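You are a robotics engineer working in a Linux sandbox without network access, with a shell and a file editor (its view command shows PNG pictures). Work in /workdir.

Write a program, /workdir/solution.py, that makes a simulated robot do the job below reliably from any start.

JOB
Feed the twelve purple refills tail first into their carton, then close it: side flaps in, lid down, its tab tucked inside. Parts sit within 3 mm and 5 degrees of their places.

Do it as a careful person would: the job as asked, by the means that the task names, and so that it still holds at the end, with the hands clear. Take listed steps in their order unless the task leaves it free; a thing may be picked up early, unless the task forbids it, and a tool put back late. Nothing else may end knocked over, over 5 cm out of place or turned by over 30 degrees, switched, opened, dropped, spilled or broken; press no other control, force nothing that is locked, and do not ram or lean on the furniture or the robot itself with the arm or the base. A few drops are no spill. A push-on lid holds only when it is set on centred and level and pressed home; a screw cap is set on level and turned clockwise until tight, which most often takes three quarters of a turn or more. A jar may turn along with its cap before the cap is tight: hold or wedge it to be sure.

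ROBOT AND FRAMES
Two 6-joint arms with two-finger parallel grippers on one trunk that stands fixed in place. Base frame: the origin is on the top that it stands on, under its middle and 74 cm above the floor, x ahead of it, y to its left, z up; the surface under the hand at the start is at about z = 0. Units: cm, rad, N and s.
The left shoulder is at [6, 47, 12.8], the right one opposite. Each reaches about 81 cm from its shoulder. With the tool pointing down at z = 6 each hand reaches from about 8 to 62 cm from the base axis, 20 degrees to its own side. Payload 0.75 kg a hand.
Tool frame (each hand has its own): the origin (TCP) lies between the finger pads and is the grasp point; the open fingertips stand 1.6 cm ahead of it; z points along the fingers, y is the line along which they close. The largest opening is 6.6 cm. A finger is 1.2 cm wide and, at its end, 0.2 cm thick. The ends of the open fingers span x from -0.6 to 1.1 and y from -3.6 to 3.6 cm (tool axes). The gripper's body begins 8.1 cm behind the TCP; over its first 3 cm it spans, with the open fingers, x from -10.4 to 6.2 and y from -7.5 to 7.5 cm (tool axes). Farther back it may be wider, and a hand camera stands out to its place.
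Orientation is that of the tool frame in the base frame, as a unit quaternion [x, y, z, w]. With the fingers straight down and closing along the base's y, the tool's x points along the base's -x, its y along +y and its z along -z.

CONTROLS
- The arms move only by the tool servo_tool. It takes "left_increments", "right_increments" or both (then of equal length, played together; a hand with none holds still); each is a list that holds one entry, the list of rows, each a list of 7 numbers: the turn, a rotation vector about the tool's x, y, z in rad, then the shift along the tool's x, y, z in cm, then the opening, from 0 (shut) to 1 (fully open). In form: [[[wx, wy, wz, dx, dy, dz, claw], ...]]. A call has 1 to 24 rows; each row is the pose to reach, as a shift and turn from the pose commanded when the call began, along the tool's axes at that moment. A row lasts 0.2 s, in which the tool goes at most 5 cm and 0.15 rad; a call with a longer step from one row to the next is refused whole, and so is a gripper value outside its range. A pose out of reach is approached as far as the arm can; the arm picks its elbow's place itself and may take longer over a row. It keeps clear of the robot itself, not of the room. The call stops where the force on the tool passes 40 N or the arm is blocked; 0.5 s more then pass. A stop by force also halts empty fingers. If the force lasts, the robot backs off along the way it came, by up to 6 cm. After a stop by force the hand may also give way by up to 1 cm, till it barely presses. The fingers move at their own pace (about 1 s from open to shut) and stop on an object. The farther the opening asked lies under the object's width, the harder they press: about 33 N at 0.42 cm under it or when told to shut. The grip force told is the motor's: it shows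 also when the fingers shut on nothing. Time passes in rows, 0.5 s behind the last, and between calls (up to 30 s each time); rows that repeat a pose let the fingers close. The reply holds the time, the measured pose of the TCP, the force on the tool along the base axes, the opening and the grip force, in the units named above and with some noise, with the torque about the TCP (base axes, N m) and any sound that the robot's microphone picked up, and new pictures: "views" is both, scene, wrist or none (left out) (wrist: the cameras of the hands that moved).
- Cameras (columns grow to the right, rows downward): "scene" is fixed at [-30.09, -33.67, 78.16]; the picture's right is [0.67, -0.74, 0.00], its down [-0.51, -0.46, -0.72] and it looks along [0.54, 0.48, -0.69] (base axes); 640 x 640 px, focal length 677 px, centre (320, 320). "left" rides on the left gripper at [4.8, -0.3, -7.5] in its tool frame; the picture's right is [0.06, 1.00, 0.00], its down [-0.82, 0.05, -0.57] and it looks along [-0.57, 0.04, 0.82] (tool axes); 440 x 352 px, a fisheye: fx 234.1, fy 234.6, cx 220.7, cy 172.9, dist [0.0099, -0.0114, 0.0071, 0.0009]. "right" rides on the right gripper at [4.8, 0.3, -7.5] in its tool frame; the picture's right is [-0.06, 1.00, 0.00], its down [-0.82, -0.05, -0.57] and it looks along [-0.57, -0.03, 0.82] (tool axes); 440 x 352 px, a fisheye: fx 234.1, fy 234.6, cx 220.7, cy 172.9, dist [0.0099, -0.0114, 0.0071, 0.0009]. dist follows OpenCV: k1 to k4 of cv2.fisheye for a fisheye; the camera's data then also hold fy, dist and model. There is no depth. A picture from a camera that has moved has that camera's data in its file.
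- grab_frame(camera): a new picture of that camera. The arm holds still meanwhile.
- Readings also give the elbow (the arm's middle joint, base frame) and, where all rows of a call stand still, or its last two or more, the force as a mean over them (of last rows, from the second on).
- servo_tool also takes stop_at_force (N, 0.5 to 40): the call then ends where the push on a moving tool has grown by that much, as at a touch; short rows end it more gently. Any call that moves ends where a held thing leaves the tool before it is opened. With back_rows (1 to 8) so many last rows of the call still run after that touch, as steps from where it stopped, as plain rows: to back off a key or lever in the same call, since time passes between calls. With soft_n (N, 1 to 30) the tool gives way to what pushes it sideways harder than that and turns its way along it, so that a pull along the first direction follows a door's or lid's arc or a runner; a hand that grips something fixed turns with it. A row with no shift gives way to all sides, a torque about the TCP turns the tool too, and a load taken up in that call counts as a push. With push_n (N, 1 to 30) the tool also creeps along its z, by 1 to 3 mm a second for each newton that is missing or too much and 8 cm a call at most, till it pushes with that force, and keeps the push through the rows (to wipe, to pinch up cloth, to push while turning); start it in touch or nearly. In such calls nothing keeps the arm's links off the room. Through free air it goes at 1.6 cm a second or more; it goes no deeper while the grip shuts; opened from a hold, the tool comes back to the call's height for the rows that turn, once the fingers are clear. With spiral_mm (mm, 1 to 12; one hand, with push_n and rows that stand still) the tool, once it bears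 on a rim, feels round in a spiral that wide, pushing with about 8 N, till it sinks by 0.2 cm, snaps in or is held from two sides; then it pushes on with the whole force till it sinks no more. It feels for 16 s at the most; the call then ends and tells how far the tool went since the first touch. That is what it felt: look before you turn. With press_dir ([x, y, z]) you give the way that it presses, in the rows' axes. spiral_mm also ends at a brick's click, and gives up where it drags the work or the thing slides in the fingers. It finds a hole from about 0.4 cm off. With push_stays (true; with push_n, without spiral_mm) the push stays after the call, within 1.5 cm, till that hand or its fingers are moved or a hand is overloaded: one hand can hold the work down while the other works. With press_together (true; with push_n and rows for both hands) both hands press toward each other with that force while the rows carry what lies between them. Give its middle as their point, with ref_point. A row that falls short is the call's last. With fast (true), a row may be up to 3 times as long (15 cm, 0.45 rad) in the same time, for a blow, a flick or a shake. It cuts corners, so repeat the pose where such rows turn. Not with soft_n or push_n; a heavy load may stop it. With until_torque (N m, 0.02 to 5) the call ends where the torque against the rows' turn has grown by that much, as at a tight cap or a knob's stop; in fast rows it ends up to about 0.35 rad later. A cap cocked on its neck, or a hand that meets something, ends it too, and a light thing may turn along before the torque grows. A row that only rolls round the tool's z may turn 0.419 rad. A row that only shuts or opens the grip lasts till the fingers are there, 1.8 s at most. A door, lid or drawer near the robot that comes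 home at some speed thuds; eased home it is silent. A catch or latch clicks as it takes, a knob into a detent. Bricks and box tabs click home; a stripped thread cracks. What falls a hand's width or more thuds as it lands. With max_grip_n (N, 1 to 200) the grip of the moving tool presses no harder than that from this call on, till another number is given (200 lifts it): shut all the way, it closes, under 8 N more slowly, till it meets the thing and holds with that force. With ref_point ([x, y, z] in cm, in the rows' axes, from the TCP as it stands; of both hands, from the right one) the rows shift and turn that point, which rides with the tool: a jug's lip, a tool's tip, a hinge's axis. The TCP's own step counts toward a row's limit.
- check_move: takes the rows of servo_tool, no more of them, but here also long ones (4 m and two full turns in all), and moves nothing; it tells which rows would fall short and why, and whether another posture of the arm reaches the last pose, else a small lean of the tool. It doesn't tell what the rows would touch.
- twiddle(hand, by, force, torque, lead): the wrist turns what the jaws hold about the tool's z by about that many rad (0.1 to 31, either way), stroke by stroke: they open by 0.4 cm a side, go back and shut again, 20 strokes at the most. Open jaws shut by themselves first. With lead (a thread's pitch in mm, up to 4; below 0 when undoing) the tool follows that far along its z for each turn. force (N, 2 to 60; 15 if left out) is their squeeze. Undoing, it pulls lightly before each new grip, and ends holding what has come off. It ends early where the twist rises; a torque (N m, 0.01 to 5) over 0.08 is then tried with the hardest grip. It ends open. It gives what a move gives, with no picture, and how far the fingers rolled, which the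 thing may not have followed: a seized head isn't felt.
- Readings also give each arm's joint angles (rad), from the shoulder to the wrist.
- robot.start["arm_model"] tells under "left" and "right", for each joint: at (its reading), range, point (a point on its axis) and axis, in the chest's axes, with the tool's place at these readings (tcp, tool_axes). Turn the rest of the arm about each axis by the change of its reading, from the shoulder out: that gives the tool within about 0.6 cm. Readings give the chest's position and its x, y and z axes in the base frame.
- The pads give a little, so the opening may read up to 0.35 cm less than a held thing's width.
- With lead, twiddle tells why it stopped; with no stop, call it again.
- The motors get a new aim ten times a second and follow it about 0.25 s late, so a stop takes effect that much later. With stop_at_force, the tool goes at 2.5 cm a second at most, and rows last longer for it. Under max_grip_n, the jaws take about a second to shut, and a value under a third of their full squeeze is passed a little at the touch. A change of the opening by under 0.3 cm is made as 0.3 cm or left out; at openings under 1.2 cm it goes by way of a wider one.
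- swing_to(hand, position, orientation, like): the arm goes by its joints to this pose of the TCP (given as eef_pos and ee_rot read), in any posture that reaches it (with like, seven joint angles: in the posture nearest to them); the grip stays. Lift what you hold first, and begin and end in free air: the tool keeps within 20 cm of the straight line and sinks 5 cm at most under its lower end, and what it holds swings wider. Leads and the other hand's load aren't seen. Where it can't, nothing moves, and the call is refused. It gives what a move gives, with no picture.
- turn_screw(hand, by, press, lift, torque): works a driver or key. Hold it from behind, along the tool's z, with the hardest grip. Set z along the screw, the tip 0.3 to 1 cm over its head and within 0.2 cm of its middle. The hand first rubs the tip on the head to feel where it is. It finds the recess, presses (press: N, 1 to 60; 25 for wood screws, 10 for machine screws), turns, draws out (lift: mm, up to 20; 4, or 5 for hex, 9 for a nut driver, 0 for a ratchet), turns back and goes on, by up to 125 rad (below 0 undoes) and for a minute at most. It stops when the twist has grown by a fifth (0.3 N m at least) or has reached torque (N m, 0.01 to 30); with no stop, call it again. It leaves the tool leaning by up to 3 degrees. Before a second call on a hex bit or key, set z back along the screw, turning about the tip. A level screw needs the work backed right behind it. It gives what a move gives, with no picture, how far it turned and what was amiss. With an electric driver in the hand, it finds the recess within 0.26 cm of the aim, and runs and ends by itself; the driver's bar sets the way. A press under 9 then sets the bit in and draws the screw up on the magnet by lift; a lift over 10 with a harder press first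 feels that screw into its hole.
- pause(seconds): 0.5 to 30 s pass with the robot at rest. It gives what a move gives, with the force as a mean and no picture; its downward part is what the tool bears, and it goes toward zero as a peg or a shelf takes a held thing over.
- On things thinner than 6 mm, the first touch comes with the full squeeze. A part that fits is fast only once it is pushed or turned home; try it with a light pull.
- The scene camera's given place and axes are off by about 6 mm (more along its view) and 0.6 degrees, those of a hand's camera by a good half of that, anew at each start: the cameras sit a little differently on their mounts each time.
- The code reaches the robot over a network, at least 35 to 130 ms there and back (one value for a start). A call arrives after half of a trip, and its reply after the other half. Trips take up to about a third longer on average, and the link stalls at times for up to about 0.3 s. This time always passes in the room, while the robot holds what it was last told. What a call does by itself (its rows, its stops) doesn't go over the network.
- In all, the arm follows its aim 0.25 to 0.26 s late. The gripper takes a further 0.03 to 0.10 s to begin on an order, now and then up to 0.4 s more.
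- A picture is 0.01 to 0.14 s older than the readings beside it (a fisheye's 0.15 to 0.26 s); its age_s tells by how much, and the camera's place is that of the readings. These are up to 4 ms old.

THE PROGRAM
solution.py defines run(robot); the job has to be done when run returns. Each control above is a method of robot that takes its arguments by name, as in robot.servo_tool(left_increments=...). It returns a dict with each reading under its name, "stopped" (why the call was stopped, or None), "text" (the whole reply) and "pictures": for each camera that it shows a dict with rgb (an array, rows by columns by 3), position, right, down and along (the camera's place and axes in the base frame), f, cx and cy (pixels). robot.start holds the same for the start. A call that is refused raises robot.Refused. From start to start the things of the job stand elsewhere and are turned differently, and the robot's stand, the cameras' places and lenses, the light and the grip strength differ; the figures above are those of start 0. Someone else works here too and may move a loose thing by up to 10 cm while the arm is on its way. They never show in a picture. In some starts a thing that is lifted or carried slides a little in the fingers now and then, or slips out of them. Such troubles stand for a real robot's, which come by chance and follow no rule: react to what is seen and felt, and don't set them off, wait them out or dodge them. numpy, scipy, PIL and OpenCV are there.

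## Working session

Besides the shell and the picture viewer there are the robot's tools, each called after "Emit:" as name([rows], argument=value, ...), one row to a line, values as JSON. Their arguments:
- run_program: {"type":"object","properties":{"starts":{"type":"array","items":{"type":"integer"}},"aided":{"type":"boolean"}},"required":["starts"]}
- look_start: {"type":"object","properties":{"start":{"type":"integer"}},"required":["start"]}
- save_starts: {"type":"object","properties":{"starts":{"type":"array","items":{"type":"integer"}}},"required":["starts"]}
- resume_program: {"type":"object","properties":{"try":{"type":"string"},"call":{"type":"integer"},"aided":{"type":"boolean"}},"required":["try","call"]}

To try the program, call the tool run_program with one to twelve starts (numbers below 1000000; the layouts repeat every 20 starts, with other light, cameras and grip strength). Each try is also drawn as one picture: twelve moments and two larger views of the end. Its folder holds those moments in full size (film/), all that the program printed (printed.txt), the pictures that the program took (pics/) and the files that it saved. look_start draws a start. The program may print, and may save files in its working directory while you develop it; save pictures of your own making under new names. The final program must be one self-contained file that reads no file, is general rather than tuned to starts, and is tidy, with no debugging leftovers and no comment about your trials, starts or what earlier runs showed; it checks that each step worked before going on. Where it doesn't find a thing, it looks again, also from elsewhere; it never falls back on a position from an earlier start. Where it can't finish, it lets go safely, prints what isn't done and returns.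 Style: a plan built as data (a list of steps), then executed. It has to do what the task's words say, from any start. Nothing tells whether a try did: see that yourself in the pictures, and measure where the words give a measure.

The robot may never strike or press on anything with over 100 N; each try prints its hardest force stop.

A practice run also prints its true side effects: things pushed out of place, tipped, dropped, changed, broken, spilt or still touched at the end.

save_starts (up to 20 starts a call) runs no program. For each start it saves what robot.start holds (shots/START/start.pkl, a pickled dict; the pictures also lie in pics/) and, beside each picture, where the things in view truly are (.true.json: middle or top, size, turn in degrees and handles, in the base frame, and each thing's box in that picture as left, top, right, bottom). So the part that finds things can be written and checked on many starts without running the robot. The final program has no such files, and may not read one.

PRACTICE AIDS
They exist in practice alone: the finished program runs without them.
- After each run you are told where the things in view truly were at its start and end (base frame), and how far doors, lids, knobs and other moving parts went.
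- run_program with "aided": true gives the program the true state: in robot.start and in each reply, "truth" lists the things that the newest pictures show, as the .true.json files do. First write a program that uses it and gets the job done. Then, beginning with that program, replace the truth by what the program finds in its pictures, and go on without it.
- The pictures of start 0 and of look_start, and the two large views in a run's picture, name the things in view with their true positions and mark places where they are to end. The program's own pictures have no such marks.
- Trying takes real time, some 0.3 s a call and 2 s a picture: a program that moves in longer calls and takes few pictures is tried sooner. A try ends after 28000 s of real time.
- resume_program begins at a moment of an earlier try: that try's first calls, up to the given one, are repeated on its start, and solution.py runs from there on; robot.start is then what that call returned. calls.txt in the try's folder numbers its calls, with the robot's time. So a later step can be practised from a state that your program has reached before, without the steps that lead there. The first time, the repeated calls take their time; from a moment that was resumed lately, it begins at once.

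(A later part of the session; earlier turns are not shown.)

```bash
cd /workdir; cat src/d_job.py
```

```text
# ---------------------------------------------------------------- getting ready

STEEP, FLAT = 40, 68       # degrees by which the fingers lean from straight down


def steep(arm, x, y, z):
    """A pose with y counted toward the arm's own side."""
    return np.array([x, y * arm.side, z], float), arm.tilted(STEEP)


def park(arm):
    arm.move(steep(arm, 0, 25, 29), opening=OPENING)


def find_work(cell, attempt):
    if cell.survey() is None:
        for arm in cell.arms.values():
            arm.move((np.array([30 - 6 * attempt, arm.side * (26 + 6 * attempt), 36]), arm.pose()[1]))
        raise Trouble("the board is not in view")


def take_posture(cell, attempt):
    """Brings each hand over its own racks, in the posture in which it works."""
    for arm in cell.arms.values():
        p, R = arm.pose()
        arm.move((np.array([8, arm.side * max(22, abs(p[1])), 33]), R))
    for arm in cell.arms.values():
        view = steep(arm, 0, 20 - 3 * attempt, 30 + attempt)
        arm.swing(view)
        arm.calibrate()
        arm.locate()
        arm.settle(view, 0.3)
        arm.look()
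    for arm in cell.arms.values():
        park(arm)


def learn_offsets(cell, attempt, hand):
    """Looks at the board from where the hand will let a refill go, and from where it will hold one up."""
    arm = cell.arms[hand]
    arm.move(steep(arm, 0, 10, 29), steep(arm, -1, -1, 27))
    arm.look()
    arm.move(steep(arm, -1, -1, 38.5))
    arm.look()
    park(arm)


# ---------------------------------------------------------------- the refills

GRASP = 18.0               # the height at which a refill is taken from its rack
CARRY = 22.8               # the height at which a refill's tail travels
LEAN = 2.1                 # degrees by which a refill is set down leaning toward the hinge


class Load:
    """A refill that hangs by its head in an arm's fingers: its tail and its axis in the tool frame."""

    def __init__(self, arm, slot):
        self.arm, self.slot = arm, slot
        p, R = arm.pose()
        self.tail = R.T @ (np.array([*slot, SLOT_FOOT]) - p) * [1, 0, 1]
        self.up = unit(R[2] * [1, 0, 1])

    def where(self):
        p, R = self.arm.pose()
        return p + R @ self.tail, R @ self.up

    def pose(self, tail, lean=0.0):
        R = turn([0, np.radians(lean), 0]) @ axes([0, 0, 1], [0, 1, 0]) @ axes(self.up, self.arm.tilted(STEEP)[1]).T
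        return np.asarray(tail, float) - R @ self.tail, R

    def bring(self, goal, within, tries, speed, lean=0.0):
        for _ in range(tries):
            tail, up = self.where()
            if (abs(tail - goal) < within).all() and abs(up[:2] - [np.radians(lean), 0]).max() < 0.011:
                break
            self.arm.move(self.pose(goal, lean), speed=speed)

    def inspect(self, view):
        """Checks in a scene picture that the refill is there and hangs as it was taken."""
        tail, up = self.where()
        angle = swing_of(view, tail + LENGTH * up, up)
        if angle is None and self.arm.width() < 0.08:
            raise Dropped("the fingers hold no refill")
        if angle is not None and abs(angle) > np.radians(3.5):
            swung = turn(self.arm.pose()[1][0] * [0, angle, 0])
            self.tail, self.up = swung @ self.tail, swung @ self.up
            raise Trouble("the refill has swung in the fingers")


def pick(arm):
    """Draws the outermost refill on the arm's side out of its rack."""
    slot = next((slot for slot in arm.cell.slots if slot[1] * arm.side > 0), None)
    if slot is None:
        raise Trouble("no refill is left in the racks on this side")
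    x, y = slot[0], abs(slot[1])
    over, head = steep(arm, x, y + 0.6, 22.3), steep(arm, x, y + 0.6, GRASP)
    arm.move(steep(arm, x, y, 26), over, opening=2.6)
    arm.cell.survey()
    arm.look()
    arm.settle(over, 0.3, 1)
    arm.move(head, speed=1.2)
    arm.settle(head, 0.15, 2)
    arm.look()
    arm.grip(0, 5)
    arm.load = Load(arm, slot)
    arm.cell.slots.remove(slot)
    p, R = arm.pose()
    arm.move((p + [0, 0, 6], R), speed=1.2)


def enter(load, x, y):
    """Carries the refill over the flap, and dips its tail into the mouth at x and y."""
    arm = load.arm
    here = load.where()[0]
    arm.move(load.pose([*here[:2], CARRY]))
    arm.move(load.pose([x, np.clip(here[1], -7, 7), CARRY]), load.pose([x, y, CARRY]))
    arm.move(load.pose([x, y, RIM + 1.4]), speed=1)
    view = arm.cell.survey()
    arm.look()
    load.inspect(view)
    load.bring([x, y, RIM + 0.8], [0.15, 0.2, 0.6], 6, 1)
    arm.move(load.pose([x, y, RIM - 1.8]), speed=0.5)
    if load.where()[0][2] > RIM - 1.1:
        arm.move(load.pose(load.where()[0] - [0, 0, 0.8]), speed=0.5)
    if load.where()[0][2] > RIM - 1.0:
        raise Trouble("the refill's tail has caught at the mouth")


def lower(load, x, y, height):
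    """Slides the refill down in front of the others, and sets its tail over x and y."""
    arm = load.arm
    mouth, low, out = load.where()[0][0], max(x - 0.4, -2.1), np.sign(y)
    middle = mouth + (low - mouth) * (0.5 if low < mouth else 0.3)
    arm.move(load.pose([mouth, 0.9 * out, 17]), load.pose([middle, 1.05 * out, 14], 0.5),
             load.pose([low, 1.1 * out, 8], 1.3), load.pose([low, 1.1 * out, height + 0.9], LEAN), speed=0.8)
    arm.locate()
    load.bring([max(x - 0.25, -2.1), 1.1 * out, height], [0.25, 0.2, 0.3], 3, 0.4, LEAN)
    if load.where()[0][2] > height + 1:
        raise Trouble("the refill does not slide down")
    arm.creep(load.tail, [x, y])


def let_go(arm, tight):
    """Opens a little and draws off. A refill that a tight place holds up is taken again and pushed down."""
    arm.load = None
    arm.grip(0.8)
    p, R = arm.pose()
    if tight:
        arm.grip(0)
        arm.move((p - [0, 0, 0.9], R), speed=0.5)
        arm.grip(0.8)
    arm.move((p + [0, 0, 2.5], R), speed=1)
    arm.move(steep(arm, 0.3, 0, 26), opening=5.3)
    arm.locate()
    arm.move(steep(arm, 0, 12, 27))


def feed(cell, attempt, hand, mouth, place, height):
    """One refill from its rack to its place, which is in the row across from the hand."""
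    arm = cell.arms[hand]
    for other in cell.arms.values():
        if other is not arm and abs(other.pose()[0][1]) < 22:
            park(other)
    try:
        if arm.load is None:
            pick(arm)
        enter(arm.load, max(mouth - 0.3 * attempt, -1.8), -0.6 * arm.side)
    except Dropped:
        cell.slots.insert(0, arm.load.slot)
        arm.load = None
        raise
    with suppress(Dropped):        # from here on, it can only fall into the carton
        lower(arm.load, place, -1.22 * arm.side, height)
    let_go(arm, tight=place < -1.9)


# ---------------------------------------------------------------- the closure

PINCH = 4.45               # the opening that stands the tab upright under the lid


def fingertip(arm, R, x, y, height, opening):
    """The pose that has the front finger's lowest corner at x and y, and that high over the rim."""
    across = R[:, 1] * np.sign(R[0, 1])
    return np.array([x, y * arm.side, RIM + height]) + across * opening / 2 - R @ TIP, R


def flat(arm, x, y, height, opening=0.0, twist=10):
    """Fingers that come from the side, twisted so that the back one is the higher."""
    return fingertip(arm, arm.tilted(FLAT) @ turn([0, 0, np.radians(twist) * arm.side]), x, y, height, opening)


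def astride(arm, x, height, opening, roll):
    """Fingers astride the lid, rolled so that the back one reaches down to the carton's wall."""
    return fingertip(arm, arm.tilted(STEEP, -roll), x, 0, height, opening)


def stand_by(arm):
    arm.move((np.array([0, 14 * arm.side, 27]), arm.tilted(FLAT)), opening=OPENING)


def view_from_above(arm):
    arm.move(steep(arm, 0, -1, 27), opening=OPENING)
    return arm.look()


def fold_flap(cell, attempt, hand, x, opening, twist):
    """Sweeps the flap on the hand's side inward with the front finger, which stays on it."""
    arm = cell.arms[hand]
    stand_by(arm)
    cell.survey()
    arm.look()
    arm.move(flat(arm, -3, 6, 2, OPENING, twist))
    arm.locate()
    outside, bent, down = (flat(arm, x, y, height, opening, twist) for y, height in ((5, 1.3), (2.3, 1.3), (1.4, 0.55)))
    arm.move(outside, opening=opening)
    arm.locate()
    arm.settle(outside)
    arm.move(bent, speed=0.5)
    arm.move(down, speed=0.5)
    arm.locate()
    arm.settle(down)
    if np.linalg.norm(arm.pose()[0] - down[0]) > 0.7:
        raise Trouble("the finger has not got onto the flap")


def meet_lid(arm):
    """Comes from behind the half-shut lid and leans on it."""
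    arm.move(flat(arm, 1.9, 4, 3.4), opening=0)
    arm.move(flat(arm, 1.7, 1.2, 3.3))
    arm.settle(flat(arm, 1.7, 1.2, 3.3))
    arm.glide(flat(arm, 0.1, 1.2, 2.3), pressing=True)


def lid_under(arm):
    """The angle, in degrees, of a lid that leans against the arm's fingertips."""
    p, R = arm.pose()
    x, _, z = p + R @ TIP
    return np.degrees(np.arctan2(z - RIM - 0.33, 2.65 - x))


def press_lid(arm, depth):
    """Presses until the lid lies flat, and takes the hand away."""
    for extra in (0, 0.5, 1):
        arm.glide(flat(arm, -1.2, 1.2, depth - extra), pressing=True)
        if lid_under(arm) < 1.8:
            break
    arm.glide(flat(arm, -1.2, 1.2, 3), pressing=True)
    stand_by(arm)


def lower_lid(cell, attempt):
    """The left hand's back finger draws the lid over the flaps; the right hand then presses it flat."""
    left, right = cell.arms.values()
    for x, opening, twist in ((-0.6, 4.0, 20), (-0.7, 3.0, 24), (-0.9, 2.1, 24)):
        left.glide(flat(left, x, 1.4, 0.55, opening, twist), opening)
    right.move(flat(right, -0.9, 2.8, 0.9), speed=0.5)
    right.move(flat(right, -0.9, 5, 1.5), speed=1)
    meet_lid(right)
    left.move(flat(left, -0.9, 3, 0.8, 2.8, 24), opening=2.8, speed=0.5)
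    left.move(flat(left, -1.2, 5.5, 1.2, 2.8, 24), speed=1)
    right.glide(flat(right, -0.7, 1.2, 1.4), pressing=True)
    press_lid(right, 0.1)
    left.move(steep(left, 0, 7, 27))
    camera = view_from_above(left)
    if lid_angle(camera) > 62 or flap_shows(camera, 1) or flap_shows(camera, -1):
        raise Trouble("the lid does not lie over both flaps")


def hold_lid(arm, height):
    """Holds the lid ajar under the fingertips."""
    arm.move(flat(arm, -3, 6, 3.4, OPENING), opening=OPENING)
    arm.locate()
    meet_lid(arm)
    arm.glide(flat(arm, -0.8, 1.2, height), pressing=True)
    arm.locate()
    arm.settle(flat(arm, -0.8, 1.2, height))


def pinch_tab(arm, holder, overlap):
    """Squeezes gently from the tab's edge to the back wall, while the holder lets the crease rise.

    The front finger reaches down past a straight tab's edge by overlap, so that its pad takes it.
    """
    above = astride(arm, -3.65, 3.8, OPENING, 15)
    arm.move((above[0] + [0, 4 * arm.side, 0.6], above[1]))
    arm.locate()
    arm.move(above)
    arm.locate()
    arm.settle(above)
    lid = np.radians(lid_under(holder))
    height = np.clip(LID * np.sin(lid) + TAB * np.sin(lid - 0.21) - overlap, 0.5, 1.3)
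    beside = astride(arm, -3.55, height, OPENING, 15)
    arm.move(beside, speed=0.8)
    arm.locate()
    arm.settle(beside)
    arm.glide(astride(arm, -2.85, height - 0.15, 5.4, 15), 5.4, pressing=True, max_grip_n=5)
    arm.glide(astride(arm, -2.3, 0.6, PINCH, 13), PINCH, pressing=True)
    for _ in range(4):
        if arm.width() > PINCH + 0.3 and lid_under(holder) < 28:
            p, R = holder.pose()
            holder.move((p + [0, 0, 0.3], R), speed=0.3)
            arm.grip(PINCH, 6)
    if arm.width() > PINCH + 0.3:
        raise Trouble("the tab does not fold")
    arm.glide(astride(arm, -2.1, 0.35, PINCH, 11), PINCH, max_grip_n=1.5)


def sink_tab(arm, pincher):
    """Lowers the lid until the pinched tab has entered behind the front wall; the pinch then lets go."""
    if lid_under(arm) > 31:
        raise Trouble("the lid stands too high to be pressed")
    arm.glide(flat(arm, -1.0, 1.2, 0.3))
    if lid_under(arm) > 14:
        pincher.grip(PINCH + 0.32)
        arm.glide(flat(arm, -1.0, 1.2, 0), pressing=True)
    if lid_under(arm) > 16:
        raise Trouble("the lid does not go down")
    pincher.glide(astride(pincher, -2.5, 1.5, 5.4, 12), 5.4, pressing=True)
    pincher.move(steep(pincher, 0, 4, 26), opening=OPENING, max_grip_n=200)


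def tuck_tab(cell, attempt):
    """The right hand holds the lid ajar, the left pinches the tab under, and the right presses both home."""
    left, right = cell.arms.values()
    height, overlap = (1.4, 0.5) if attempt % 4 == 0 else (1.5, 0.9)     # a tab that was bent before hangs lower
    tucked = attempt > 0 and lid_angle(view_from_above(left)) < 8
    left.move(steep(left, 0, 12, 28), opening=OPENING)
    cell.survey()
    hold_lid(right, height)
    if not tucked:
        pinch_tab(left, right, overlap)
        sink_tab(right, left)
    press_lid(right, -0.3)
    cell.call("pause", seconds=2)
    if lid_angle(view_from_above(left)) > 8:
        raise Trouble("the lid springs open, so its tab is not inside")


def clear_hands(cell, attempt):
    for arm in cell.arms.values():
        park(arm)


# ---------------------------------------------------------------- the plan

Step = namedtuple("Step", "words action arguments tries")

# The carton fills from the hinge forward, the two rows taking turns to go first.
# Each refill: the hand, the x at which it enters, the x of its tail, and the height it is let go at.
REFILLS = [(("left", "right", "right", "left")[n % 4], min(-0.2, 0.22 - 0.17 * n),
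            min(1.0, 1.15 - 0.59 * (n // 2) - 0.2 * (n % 2)), 5.6 if n < 4 else 5.1) for n in range(12)]

PLAN = [
    Step("find the board", find_work, (), 4),
    Step("bring the hands over the racks", take_posture, (), 3),
    Step("sight the carton with the left hand", learn_offsets, ("left",), 3),
    Step("sight the carton with the right hand", learn_offsets, ("right",), 3),
    *(Step(f"feed refill {n + 1}", feed, refill, 5) for n, refill in enumerate(REFILLS)),
    Step("fold in the right flap", fold_flap, ("right", -0.9, 0.0, 10), 3),
    Step("fold in the left flap", fold_flap, ("left", -0.6, OPENING, 16), 3),
    Step("bring the lid down", lower_lid, (), 1),
    Step("tuck in the tab", tuck_tab, (), 8),
    Step("clear the hands", clear_hands, (), 2),
]


def withdraw(arm):
    """Lifts the hand straight up, clear of the work; an empty hand first loosens its fingers."""
    p, R = arm.pose()
    if arm.load is None:
        arm.grip(min(OPENING, arm.width() + 1), max_grip_n=200)
        lifted = p + [0, 0, max(0.0, 27 - p[2])]
        arm.move((lifted, R), (lifted + [0, 5 * arm.side * (abs(p[1]) < 10), 0], R), speed=1)
    else:
        arm.move((p + [0, 0, max(0.0, CARRY - arm.load.where()[0][2])], R), speed=1)


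def put_back(arm):
    """Stands the refill in hand in its rack again."""
    load = arm.load
    here, (x, y) = load.where()[0], load.slot
    arm.move(*(load.pose([*spot, CARRY]) for spot in ((-1, here[1]), (-1, 7 * arm.side), (x, y))))
    arm.move(load.pose([x, y, 7]), speed=1.2)
    arm.creep(load.tail, [x, y])
    arm.move(load.pose([x, y, SLOT_FOOT + 0.5]), speed=0.5)
    arm.load = None
    withdraw(arm)


def carry_out(cell, step):
    """Tries a step until it has worked; False where it never does."""
    for attempt in range(step.tries):
        try:
            step.action(cell, attempt, *step.arguments)
            return True
        except (Trouble, cell.robot.Refused) as trouble:
            print(f"{step.words}: {trouble}")
        for arm in reversed(cell.arms.values()):
            if arm.name in step.arguments or not step.arguments:
                with suppress(Trouble, cell.robot.Refused):
                    withdraw(arm)
    return False


def run(robot):
    cell = Cell(robot)
    for number, step in enumerate(PLAN):
        if not carry_out(cell, step):
            for arm in cell.arms.values():
                with suppress(Trouble, robot.Refused):
                    withdraw(arm)
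                    if arm.load is not None:
                        put_back(arm)
            print("Not done:", "; ".join(left.words for left in PLAN[number:]))
            return
    print("Done: twelve refills are in the carton, and it is closed.")
```

```bash
cd /workdir; cat src/b_board.py; echo ------; cat src/e50.py; echo -----; cat src/e51.py; echo ----; cat src/y_fill.py; echo ----; cat src/z_dbg.py
```

```text
# ---------------------------------------------------------------- the work board

RIM, HALF_X, HALF_Y = 20.1, 2.27, 2.63     # the carton's mouth
FLOOR = 1.5                                # the carton's floor
FLAP, LID, TAB = 1.85, 4.1, 1.3            # lengths from the creases
LENGTH, WIDTH, SLOT_FOOT = 18.0, 2.7, 1.3  # a refill, and where its tail stands in a rack
SLOTS = [(x, side * y) for y in (22.5, 18.0, 13.5) for x in (-4.0, 4.0) for side in (1, -1)]

# The mat, the carton's holder and the four racks, as pairs of opposite corners.
BLOCKS = np.array([((-8.37, -26.86, 0.829), (8.37, 26.86, 0.83)),
                   ((-3.83, -4.22, 0.83), (3.83, 4.22, 6.97))]
                  + [((x - 1.62, y - 7.21, 0.83), (x + 1.62, y + 7.21, 6.02))
                     for x in (-4, 4) for y in (-18, 18)])
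CARTON = [((-2.5, -2.85, 6), (2.5, 2.85, 20.2)), ((-2.1, -3.7, 20), (2.3, 3.7, 22)),
          ((2, -2.8, 20), (3.4, 2.8, 22.5)), ((3, -2.8, 21.5), (5.3, 2.8, 25))]
EDGE_NOISE = 1.5                           # px, allowing for errors that neighbours share
EDGE_BIAS = 0.48                           # px by which wood bleeds into the mat


def block_edges(step):
    """Points along all edges of the blocks, their directions and their blocks' numbers."""
    rows = []
    for i, (low, high) in enumerate(BLOCKS):
        for a in range(3):
            u, v = (a + 1) % 3, (a + 2) % 3
            n = max(1, int((high[a] - low[a]) / step))
            for pu in (low[u], high[u]):
                for pv in (low[v], high[v]):
                    part = np.zeros((n, 7))
                    part[:, a] = low[a] + (high[a] - low[a]) * (np.arange(n) + 0.5) / n
                    part[:, u], part[:, v], part[:, 3 + a], part[:, 6] = pu, pv, 1, i
                    rows.append(part)
    rows = np.concatenate(rows)
    return rows[:, :3], rows[:, 3:6], rows[:, 6].astype(int)


EDGES = block_edges(0.6)


def first_hit(origin, rays, boxes):
    """The number of the box that each ray meets first (-1: none), and the distance."""
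    d = np.where(abs(rays) < 1e-9, 1e-9, rays)[:, None, :]
    a, b = (boxes[None, :, 0] - origin) / d, (boxes[None, :, 1] - origin) / d
    near, far = np.minimum(a, b).max(-1), np.maximum(a, b).min(-1)
    t = np.where((near < far) & (near > 0), near, 1e3)
    return np.where(t.min(1) < 1e3, t.argmin(1), -1), t.min(1)


def solids(slots):
    """The blocks and all that stands on them and may hide them."""
    refills = [((x - 0.3, y - 1.45, 6), (x + 0.3, y + 1.45, 19.4)) for x, y in slots]
    return np.concatenate([BLOCKS, np.array(CARTON + refills, float)])


def outline(camera, slots, free):
    """Edge points at which wood borders on the mat in this view, with normals toward the wood."""
    points, tangents, block = EDGES
    low, high = BLOCKS[block, 0], BLOCKS[block, 1]
    facing = ((points <= low + 1e-6) & (camera.p < low)) | ((points >= high - 1e-6) & (camera.p > high))
    uv, n, scale = camera.normals(points, tangents)
    keep = np.where(block == 0, points[:, 2] >= high[:, 2] - 1e-6, facing.sum(1) == 1)
    keep &= ((points - camera.p) @ camera.R[:, 2] > 1) & (scale > 0.6)
    keep &= ((uv > 4) & (uv < np.array(free.shape[::-1]) - 5)).all(1) & (sample(free, uv) > 0.5)
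    points, uv, n, block, facing = points[keep], uv[keep], n[keep], block[keep], facing[keep]
    ahead, behind = (first_hit(camera.p, camera.rays(uv + s * n), solids(slots))[0] for s in (2.5, -2.5))
    keep = (ahead == 0) != (behind == 0)
    keep &= np.where(ahead == 0, behind, ahead) == np.where(block == 0, -1, block)
    n = n * np.where(ahead == 0, -1, 1)[:, None]
    inward = camera.rays(uv + 2 * n)
    beside = camera.p + inward * first_hit(camera.p, inward, BLOCKS)[1][:, None]
    keep &= (block == 0) | ((abs(beside - points) * facing).sum(1) < 0.01)
    return points[keep], uv[keep], n[keep]


def contrast(image, free, uv, normals, gap):
    """Mean rise of the image across many candidate outlines at once."""
    def pick(source, q):
        return source[np.clip(q[..., 1] + 0.5, 0, source.shape[0] - 1).astype(int),
                      np.clip(q[..., 0] + 0.5, 0, source.shape[1] - 1).astype(int)]
    rise = pick(image, uv + gap * normals) - pick(image, uv - gap * normals)
    limit = 0.5 * np.ptp(np.percentile(image, [10, 90]))
    return (np.clip(rise, -limit, limit) * pick(free, uv)).mean(-1)


def aim(camera, slots, free, span):
    """Turns the camera, by up to span degrees about each axis, onto the board's outline."""
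    points, uv, n = (a[::2] for a in outline(camera, slots, np.ones_like(free)))
    if len(points) < 20:
        return camera
    steps = np.radians(np.arange(-span, span + 0.01, 1.0))
    grid = np.array([(a, b, c) for a in steps for b in steps for c in steps[::2]])
    flow = np.stack([(camera.nudged(np.r_[0, 0, 0, camera.R @ e * 0.02]).project(points) - uv) / 0.02
                     for e in np.eye(3)], -1)
    score = contrast(blurred(warmth(camera.rgb), 1.5), free, uv + np.einsum("nij,gj->gni", flow, grid), n, 3)
    return camera.nudged(np.r_[0, 0, 0, camera.R @ grid[score.argmax()]])


def fit_board(camera, slots, free, prior, stiffness):
    """The camera laid onto the outline, the share of it that matches, and how firmly it holds."""
    image = warmth(camera.rgb)
    for reach in (8, 5, 3, 2, 2, 2):
        points, uv, n = outline(camera, slots, free)
        if len(points) < 40:
            return camera, 0.0, None
        offset, rise = steepest_rise(image, uv, n, reach)
        good = rise > max(2.0, 0.25 * np.percentile(rise, 75))
        strain = np.r_[camera.p - prior.p, turn_of(camera.R @ prior.R.T)]
        slopes = camera.slopes(points[good], n[good])
        step, rest = robust_step(slopes, offset[good] - EDGE_BIAS, max(0.5, reach / 4), stiffness, strain)
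        camera = camera.nudged(step)
    slopes = slopes[abs(rest) < 0.7]
    return camera, len(slopes) / len(points), slopes.T @ slopes


def find_board(camera, slots, known=None):
    """The scene camera placed in the board's frame, or None. Known is where it was placed last."""
    free = np.ones(camera.rgb.shape[:2], np.float32)
    image = blurred(warmth(camera.rgb), 2.5)
    middle = np.array([24.0, 0, 0])
    shifts = np.array([(x, y, 0) for x in np.arange(-16, 16.1) for y in np.arange(-20, 20.1)])
    guesses = []
    for yaw in np.radians(np.arange(-30, 31, 3)):
        R = turn([0, 0, yaw])
        view = camera.at(R.T @ (camera.p - middle), R.T @ camera.R)
        points, _, n = (a[::2] for a in outline(view, slots, free))
        if len(points) > 20:
            score = contrast(image, free, view.project(points + (shifts @ R)[:, None]), n, 4)
            guesses.append((score.max(), view.at(view.p - shifts[score.argmax()] @ R, view.R)))
    views = [view for _, view in sorted(guesses, key=lambda guess: -guess[0])[:3]]
    if known is not None:
        views.append(camera.at(known.p, known.R))
    fits = [fit_board(view, slots, free, view, np.diag([0.1] * 3 + [30.0] * 3)) for view in views]
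    view, match, _ = max(fits, key=lambda fit: fit[1], default=(None, 0, None))
    return view if match > 0.45 else None


def board_frame(camera, view):
    """The board's origin and axes in the base frame, from one camera placed in both frames."""
    R = camera.R @ view.R.T
    origin = camera.p - R @ view.p
    ray = unit(origin - camera.p)
    return origin - ray * origin[2] / ray[2], turn([0, 0, turn_of(R)[2]])


def colours(camera, points):
    """The picture's colours at a grid of points."""
    uv = camera.project(points).astype(np.float32)
    return cv2.remap(blurred(camera.rgb, 0.6), uv[..., 0], uv[..., 1], cv2.INTER_LINEAR)


def swing_of(view, head, up):
    """The turn about x by which a refill hangs out of line, from its stripes; None where none shows."""
    angles = np.radians(np.arange(-15, 15.01, 0.25))
    down, across = np.meshgrid(np.arange(5, 17, 0.15), np.arange(-2.2, 2.21, 0.1), indexing="ij")
    stripes = []
    for angle in angles:
        u = turn([angle, 0, 0]) @ up
        face = np.log(colours(view, head - down[..., None] * u + across[..., None] * np.cross(u, [1, 0, 0])) + 8)
        stripes.append(abs(np.median(np.diff(face, axis=1), axis=0)).sum() / 3)
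    return angles[np.argmax(stripes)] if max(stripes) > 1.4 else None


def at_rim(x, y):
    return np.stack(np.broadcast_arrays(x, y, RIM), -1)


def patch(camera, xs, ys):
    """The colour of a rectangle at the height of the rim, relative to that of the mat."""
    here, mat = (np.median(colours(camera, at_rim(np.linspace(*x, 8)[:, None], np.linspace(*y, 8))), axis=(0, 1))
                 for x, y in ((xs, ys), ((-0.5, 0.5), (4.8, 5.5))))
    return (here + 1) / (mat + 1)


def lid_angle(camera):
    """How far the lid stands open, in degrees. Seen from above, a raised lid widens from its hinge."""
    if patch(camera, (-1, 1.5), (-2, 1)).mean() < 1.7:
        return 90.0
    x = np.arange(-1.5, 2.1, 0.06)
    start, slope = (a.reshape(-1, 1) for a in np.meshgrid(np.arange(1.3, 3.2, 0.02), np.arange(-0.1, 0.6, 0.005)))
    y = start + slope * (HALF_X - x)
    width = widening = 0
    for side in (1, -1):
        inner, outer = (np.sqrt(colours(camera, at_rim(x, side * (y + gap)))) for gap in (-0.06, 0.06))
        best = np.linalg.norm((outer - inner).mean(1), axis=-1).argmax()
        width, widening = width + start[best, 0], widening + slope[best, 0]
    return np.degrees(np.arctan2(widening * (camera.p[2] - RIM), width + widening * (HALF_X - camera.p[0])))


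def flap_shows(camera, side):
    """Whether, seen from above, plain card lies beside the mouth where the bluish mat should show."""
    red, _, blue = patch(camera, (0.6, 1.4), (3.25 * side, 3.5 * side))
    return red > 1.14 * blue
------
GRASP=19.2; TWIST=0.0; SIDE=1.2
DEPTH=20.55-GRASP
def _pose(self, tail, lean=0.0):
    R = turn([0,0,-np.radians(TWIST)]) @ turn([0, np.radians(lean), 0]) @ axes([0, 0, 1], [0, 1, 0]) @ axes(self.up, self.arm.tilted(STEEP)[1]).T
    return np.asarray(tail, float) - R @ self.tail, R
Load.pose=_pose
def creep(self, load, goal, lean, within):
    used=[0,2,5]
    for i in range(16):
        tail,up = load.where()
        gap = np.r_[goal - tail[:2], 15*(np.radians(lean)-up[0])]
        log('creep',D.step,i,gap)
        if (abs(gap) < within).all():
            break
        J = self.jacobian(self.joints())[:, used]
        motion = self.cell.axes.T @ (J[:3] + np.cross(J[3:].T, self.reading()[1] @ load.tail).T)
        change = np.linalg.solve(np.vstack([motion[:2], 15*(self.cell.axes.T @ J[3:])[1]]), gap)
        change = np.where(abs(change) > [0.0007,0.001,0.002], np.clip(change, -np.array([.003,.003,.008]), [.003,.003,.008]), 0)
        if not change.any(): break
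        slack = self.slack.copy()
        slack[used] = np.where(change, DEAD_BAND[used] * np.sign(change), slack[used])
        step = J @ (change + 0.3 * (slack - self.slack)[used])
        self.play([(self.aim[0] + step[:3], turn(step[3:]) @ self.aim[1], slack)] * 2)
def lower(load, x, y, corner):
    arm = load.arm; height=corner-LENGTH+DEPTH; lean=1.5 if x>0.7 else 1.7
    mouth, low, out = load.where()[0][0], max(x - 0.45, -2.0), np.sign(y)
    middle = mouth + (low - mouth) * (0.5 if low < mouth else 0.3)
    arm.move(load.pose([mouth, 0.9 * out, 17]), load.pose([middle, 1.0 * out, 14],.3),
             load.pose([low, 1.05 * out, 8],1), load.pose([low, 1.05 * out, height + 0.9], lean), speed=0.8)
    arm.locate()
    load.bring([low, 1.1 * out, height], [0.25, 0.2, 0.15], 3, 0.4, lean)
    arm.locate()
    creep(arm,load, [max(x - 0.25, -2.03), SIDE*out], lean, [.15,.1,.08])
    creep(arm,load, [x, SIDE*out], lean, [.05,.06,.08])
def _lg(arm, tight):
    arm.load = None
    arm.grip(0.8)
    p, R = arm.pose()
    arm.move((p + [0, 0, 2.5], R), speed=1)
    arm.move(steep(arm, 0, 0, 26), opening=5.3)
    arm.locate()
    arm.move(steep(arm, 0, 12, 27))
_let_go=_lg
_lg2=let_go
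def let_go(arm,tight):
    _lg2(arm,False)
    if any(t['name']=='purple ink refill' and t['tilt']>93 and abs(t['centre'][1]-D.O[1])<4 for t in D.truth): raise KeyboardInterrupt
_run2=run
def run(robot):
    try: _run2(robot)
    except KeyboardInterrupt: print('toppled forward at',D.step)
X=lambda n:1.45-.655*(n//2)-.26*(n%2)
PLAN[4:16]=[Step(f"feed refill {n + 1}", feed, (("left","right","right","left")[n%4], max(-1.8,min(-0.2,X(n)-0.7)), X(n), [21,20.2,19.8,19.8,19.8,20.3][n//2]), 1) for n in range(12)]
def put_back(arm): pass
fill_only()
-----
def sweep(cell,attempt,hand):
    arm=cell.arms[hand]
    arm.move(steep(arm,0,10,29),steep(arm,-0.5,0,25),opening=0); arm.move(steep(arm,0,-0.5,23.5),speed=.5)
    J=arm.jacobian(arm.joints()); log('sweep',json.dumps(dict(hand=hand,J=J.tolist(),axes=cell.axes.tolist())))
    p0,R0=arm.aim; s=-J@arm.slack
    def go(tag):
        arm.play([(p0+s[:3],turn(s[3:])@R0,arm.slack)]*2); st=cell.state
        log('sweep',json.dumps(dict(tag=tag,q=(np.linalg.solve(J,s)).tolist(),p=list(st[hand+'_eef_pos']),r=list(st[hand+'_ee_rot']),j=list(st[hand+'_joint angles']),t=st['clock'])))
    go(-1); go(-1)
    for j,d,n in ((0,.04,15),(1,.04,12),(4,.0015,16),(5,.0015,16)):
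        for k in [1]*n+[-1]*(2*n)+[1]*n:
            s[j]+=k*d; go(j)
    arm.move(steep(arm,0,0,27),steep(arm,0,22,28))
PLAN[4:]=[Step('sweep',sweep,('left',),1)]
----

# ---- fill study hooks
import json
_let_go=let_go
def dump(tag):
    if D.truth: log('truth',json.dumps(dict(tag=tag,n=D.n,O=D.O.tolist(),truth=D.truth)))
def let_go(arm,*a,**k):
    arm.cell.picture(arm.name); p,R=arm.pose(); tail,up=arm.load.where() if arm.load else (p*0,p*0)
    log('release',D.step,arm.name[0],tail,np.degrees(up[:2])); dump('held '+D.step)
    _let_go(arm,*a,**k); dump(D.step)
def close_up(cell,attempt):
    arm=cell.arms['left']
    for y,z in ((-1,27),(0.5,24.5)):
        arm.move(steep(arm,-0.5,y,z+1.5),opening=5.3); arm.move(steep(arm,-0.5,y,z),speed=1); cell.call('pause',seconds=1)
        keep(arm,arm.look(),'fill'); dump('end')
    arm.move(steep(arm,0,0,27),steep(arm,0,12,27))
def fill_only():
    PLAN[16:]=[Step('look',close_up,(),1)]
def fill_and_close():
    PLAN.insert(16,Step('look',close_up,(),1))
----

# ---- development hooks
import pickle,sys,zlib,base64
np.set_printoptions(precision=2,suppress=True,linewidth=170)
class D: n=0; truth=None; O=None; cell=None; step=''; S=None; first=0; last=99; keep=False; trace=True
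def log(name,*a): print(*a,file=open(name+'.txt','a'))
_call=Cell.call
def call(self,control,**a):
    r=_call(self,control,**a); D.n+=1; D.cell=self
    if D.O is None and self.robot.start.get('truth'):
        for t in self.robot.start['truth']:
            if t['name'].endswith('lid'): D.O=np.array([18.8,t['pivot'][1],0])
    if r.get('truth') and control=='grab_frame': D.truth=r['truth']
    if r.get('stopped') and not ('tuck' in D.step and 'held thing' in r['stopped']): print(f'[{D.n}] STOP',D.step,r['stopped'][:70])
    extra=[l for l in r.get('text','').split('\n') if not l.startswith(('clock','left_','right_','chest','left joints','right joints'))]
    if extra and control!='grab_frame': log('extra',D.n,D.step,extra)
    return r
Cell.call=call
def keep(arm,cam,tag):
    pickle.dump(dict(rgb=cam.rgb,p=cam.p,R=cam.R,f=cam.f,c=cam.c,k=cam.k,arm=arm.name,pose=arm.pose(),mount=(arm.mount.p,arm.mount.R),truth=D.truth,O=D.O,slots=list(arm.cell.slots)),open(f'{D.n:04d}_{arm.name[0]}_{tag}.pkl','wb'))
_locate=Arm.locate
def locate(self):
    p0,R0=self.pose(); cam=_locate(self); p,R=self.pose()
    log('locate',f'[{D.n}] {self.name[0]} {D.step}','LOST' if cam is None else '',p,'jump',p-p0,np.degrees(turn_of(R@R0.T)).round(1))
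    return cam
Arm.locate=locate
_above=view_from_above
def view_from_above(arm):
    cam=_above(arm); keep(arm,cam,'top'); log('close',D.n,'TOP %.1f'%lid_angle(cam),flap_shows(cam,1),flap_shows(cam,-1),parts()); return cam
def tips(a):
    p,R=a.pose(); c=R[:,1]*np.sign(R[0,1]); w=a.width()
    return 'F%s B%s w%.2f %.0fN'%((p+R@TIP-c*w/2)[[0,2]]-[0,RIM],(p+R@TIP+c*w/2)[[0,2]]-[0,RIM],w,a.cell.state[a.name+'_gripper_force']) if w>.3 else 'T%s'%((p+R@TIP)-[0,0,RIM])
def parts():
    if not D.truth: return ''
    d={t['name'][18:]:t for t in D.truth if 'now' in t}
    return ' '.join('%s %g'%(k[:3],v['now']) for k,v in sorted(d.items()))+(' %s'%(np.array(d['lid']['pivot'])-D.O).round(1)[:2] if 'lid' in d else '')
def inside():
    if not D.truth: return ''
    T=[(*(t['centre']-D.O),t['tilt']) for t in D.truth if 'refill' in t['name'] and 'carton' not in t['name'] and abs(t['centre'][1]-D.O[1])<4 and 'board' not in t['name']]
    return ' '.join('(%.1f %.1f|%g%s)'%(t[0],t[1],t[3],' HIGH%.1f'%t[2] if t[2]>10.7 else '') for t in sorted(T,key=lambda t:(t[1]>0,-t[0])))
_glide=Arm.glide
def glide(self,*a,**k):
    ok=_glide(self,*a,**k)
    if D.trace and D.O is not None: self.cell.picture('scene')
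    log('close',D.n,self.name[0],sys._getframe(1).f_code.co_name,tips(self),parts()); return ok
Arm.glide=glide
_grip=Arm.grip
def grip(self,*a,**k):
    ok=_grip(self,*a,**k)
    if 'tuck' in D.step and sys._getframe(1).f_code.co_name=='sink_tab':
        if D.trace and D.O is not None: self.cell.picture('scene')
        log('close',D.n,self.name[0],'loosen',tips(self),parts())
    return ok
Arm.grip=grip
_settle=Arm.settle
def settle(self,*a,**k):
    _settle(self,*a,**k)
    if 'tuck' in D.step and sys._getframe(1).f_code.co_name in('hold_lid','pinch_tab') and self.pose()[0][2]<23.5:
        if D.trace and D.O is not None: self.cell.picture('scene')
        log('close',D.n,self.name[0],'settled',tips(self),parts(),'est %.1f'%lid_under(self.cell.arms['right']))
Arm.settle=settle
_swing_of=swing_of
def swing_of(*a):
    r=_swing_of(*a); log('log',D.n,'swing',r if r is None else round(np.degrees(r),1)); return r
def held(load,tag):
    if not D.truth: return
    tail,up=load.where(); mid=tail+9*up
    T=[(np.array(t['centre'])-D.O,t['tilt']) for t in D.truth if t['name']=='purple ink refill']
    c,tilt=min(T,key=lambda t:np.linalg.norm(t[0]-mid))
    log('held',D.n,D.step,load.arm.name[0],tag,c-mid,tilt,'w %.2f %.0fN'%(load.arm.width(),load.arm.cell.state[load.arm.name+'_gripper_force']))
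_inspect=Load.inspect
def inspect(self,view):
    held(self,'mouth'); return _inspect(self,view)
Load.inspect=inspect
_creep=Arm.creep
def creep(self,*a):
    if self.load: held(self.load,'low')
    return _creep(self,*a)
Arm.creep=creep
def state_of(cell,number):
    cam=lambda c:{k:v for k,v in c.__dict__.items() if k!='rgb'}
    d=dict(cell=dict({k:v for k,v in cell.__dict__.items() if k not in('robot','state','arms')},view=cam(cell.view)),O=D.O,n=D.n,number=number,arms={h:dict({k:v for k,v in a.__dict__.items() if k not in('cell','mount','offsets','given','brightest')},
        mount=cam(a.mount),offsets=(a.offsets.seen,a.offsets.firmness,a.offsets.pull)) for h,a in cell.arms.items()})
    print('STATE',D.n,repr(base64.b85encode(zlib.compress(pickle.dumps(d)))),file=open(f'state_{number}_{D.n}.txt','w'))
def restore(robot,S):
    S=pickle.loads(zlib.decompress(base64.b85decode(S)))
    def cam(d): m=Camera.__new__(Camera); m.__dict__.update(d); m.rgb=np.zeros((352,440,3),np.uint8); return m
    cell=Cell.__new__(Cell); cell.robot=robot; cell.state=dict(robot.start); cell.__dict__.update(S['cell']); cell.view=cam(cell.view); cell.arms={}
    if 'left_eef_pos' not in robot.start: cell.state.update(robot.pause(seconds=.5))
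    D.n=S['n']; D.O=S['O']; D.first=S['number']
    for h,s in S['arms'].items():
        a=Arm.__new__(Arm); a.cell=cell; s=dict(s); a.mount=cam(s.pop('mount')); a.offsets=o=Offsets(); o.seen,o.firmness,o.pull=s.pop('offsets'); a.__dict__.update(s); cell.arms[h]=a
        firm=block_diag(*o.firmness); inv=np.linalg.inv(np.eye(len(firm))+firm@o.kernel(o.seen,o.seen)); o.weights,o.gain=inv@np.concatenate(o.pull),inv@firm
    return cell
_carry=carry_out
def carry_out(cell,step):
    number=PLAN.index(step)+D.first; D.step=step.words
    if number in (4,16,19): state_of(cell,number)
    ok=_carry(cell,step)
    if 4<=number: log('log',D.n,step.words,inside())
    return ok
_run=run
def run(robot):
    global Cell
    if D.S:
        cell=restore(robot,D.S); Cell=lambda robot:cell; del PLAN[:D.first]
    _run(robot); print(parts())
_enter=enter
def enter(load,x,y):
    _move=Arm.move; zs=[]
    def move(self,*a,**k): _move(self,*a,**k); zs.append(round(load.where()[0][2],1))
    Arm.move=move
    try: _enter(load,x,y)
    finally: Arm.move=_move; log('carry',D.step,load.arm.name[0],*zs)
```

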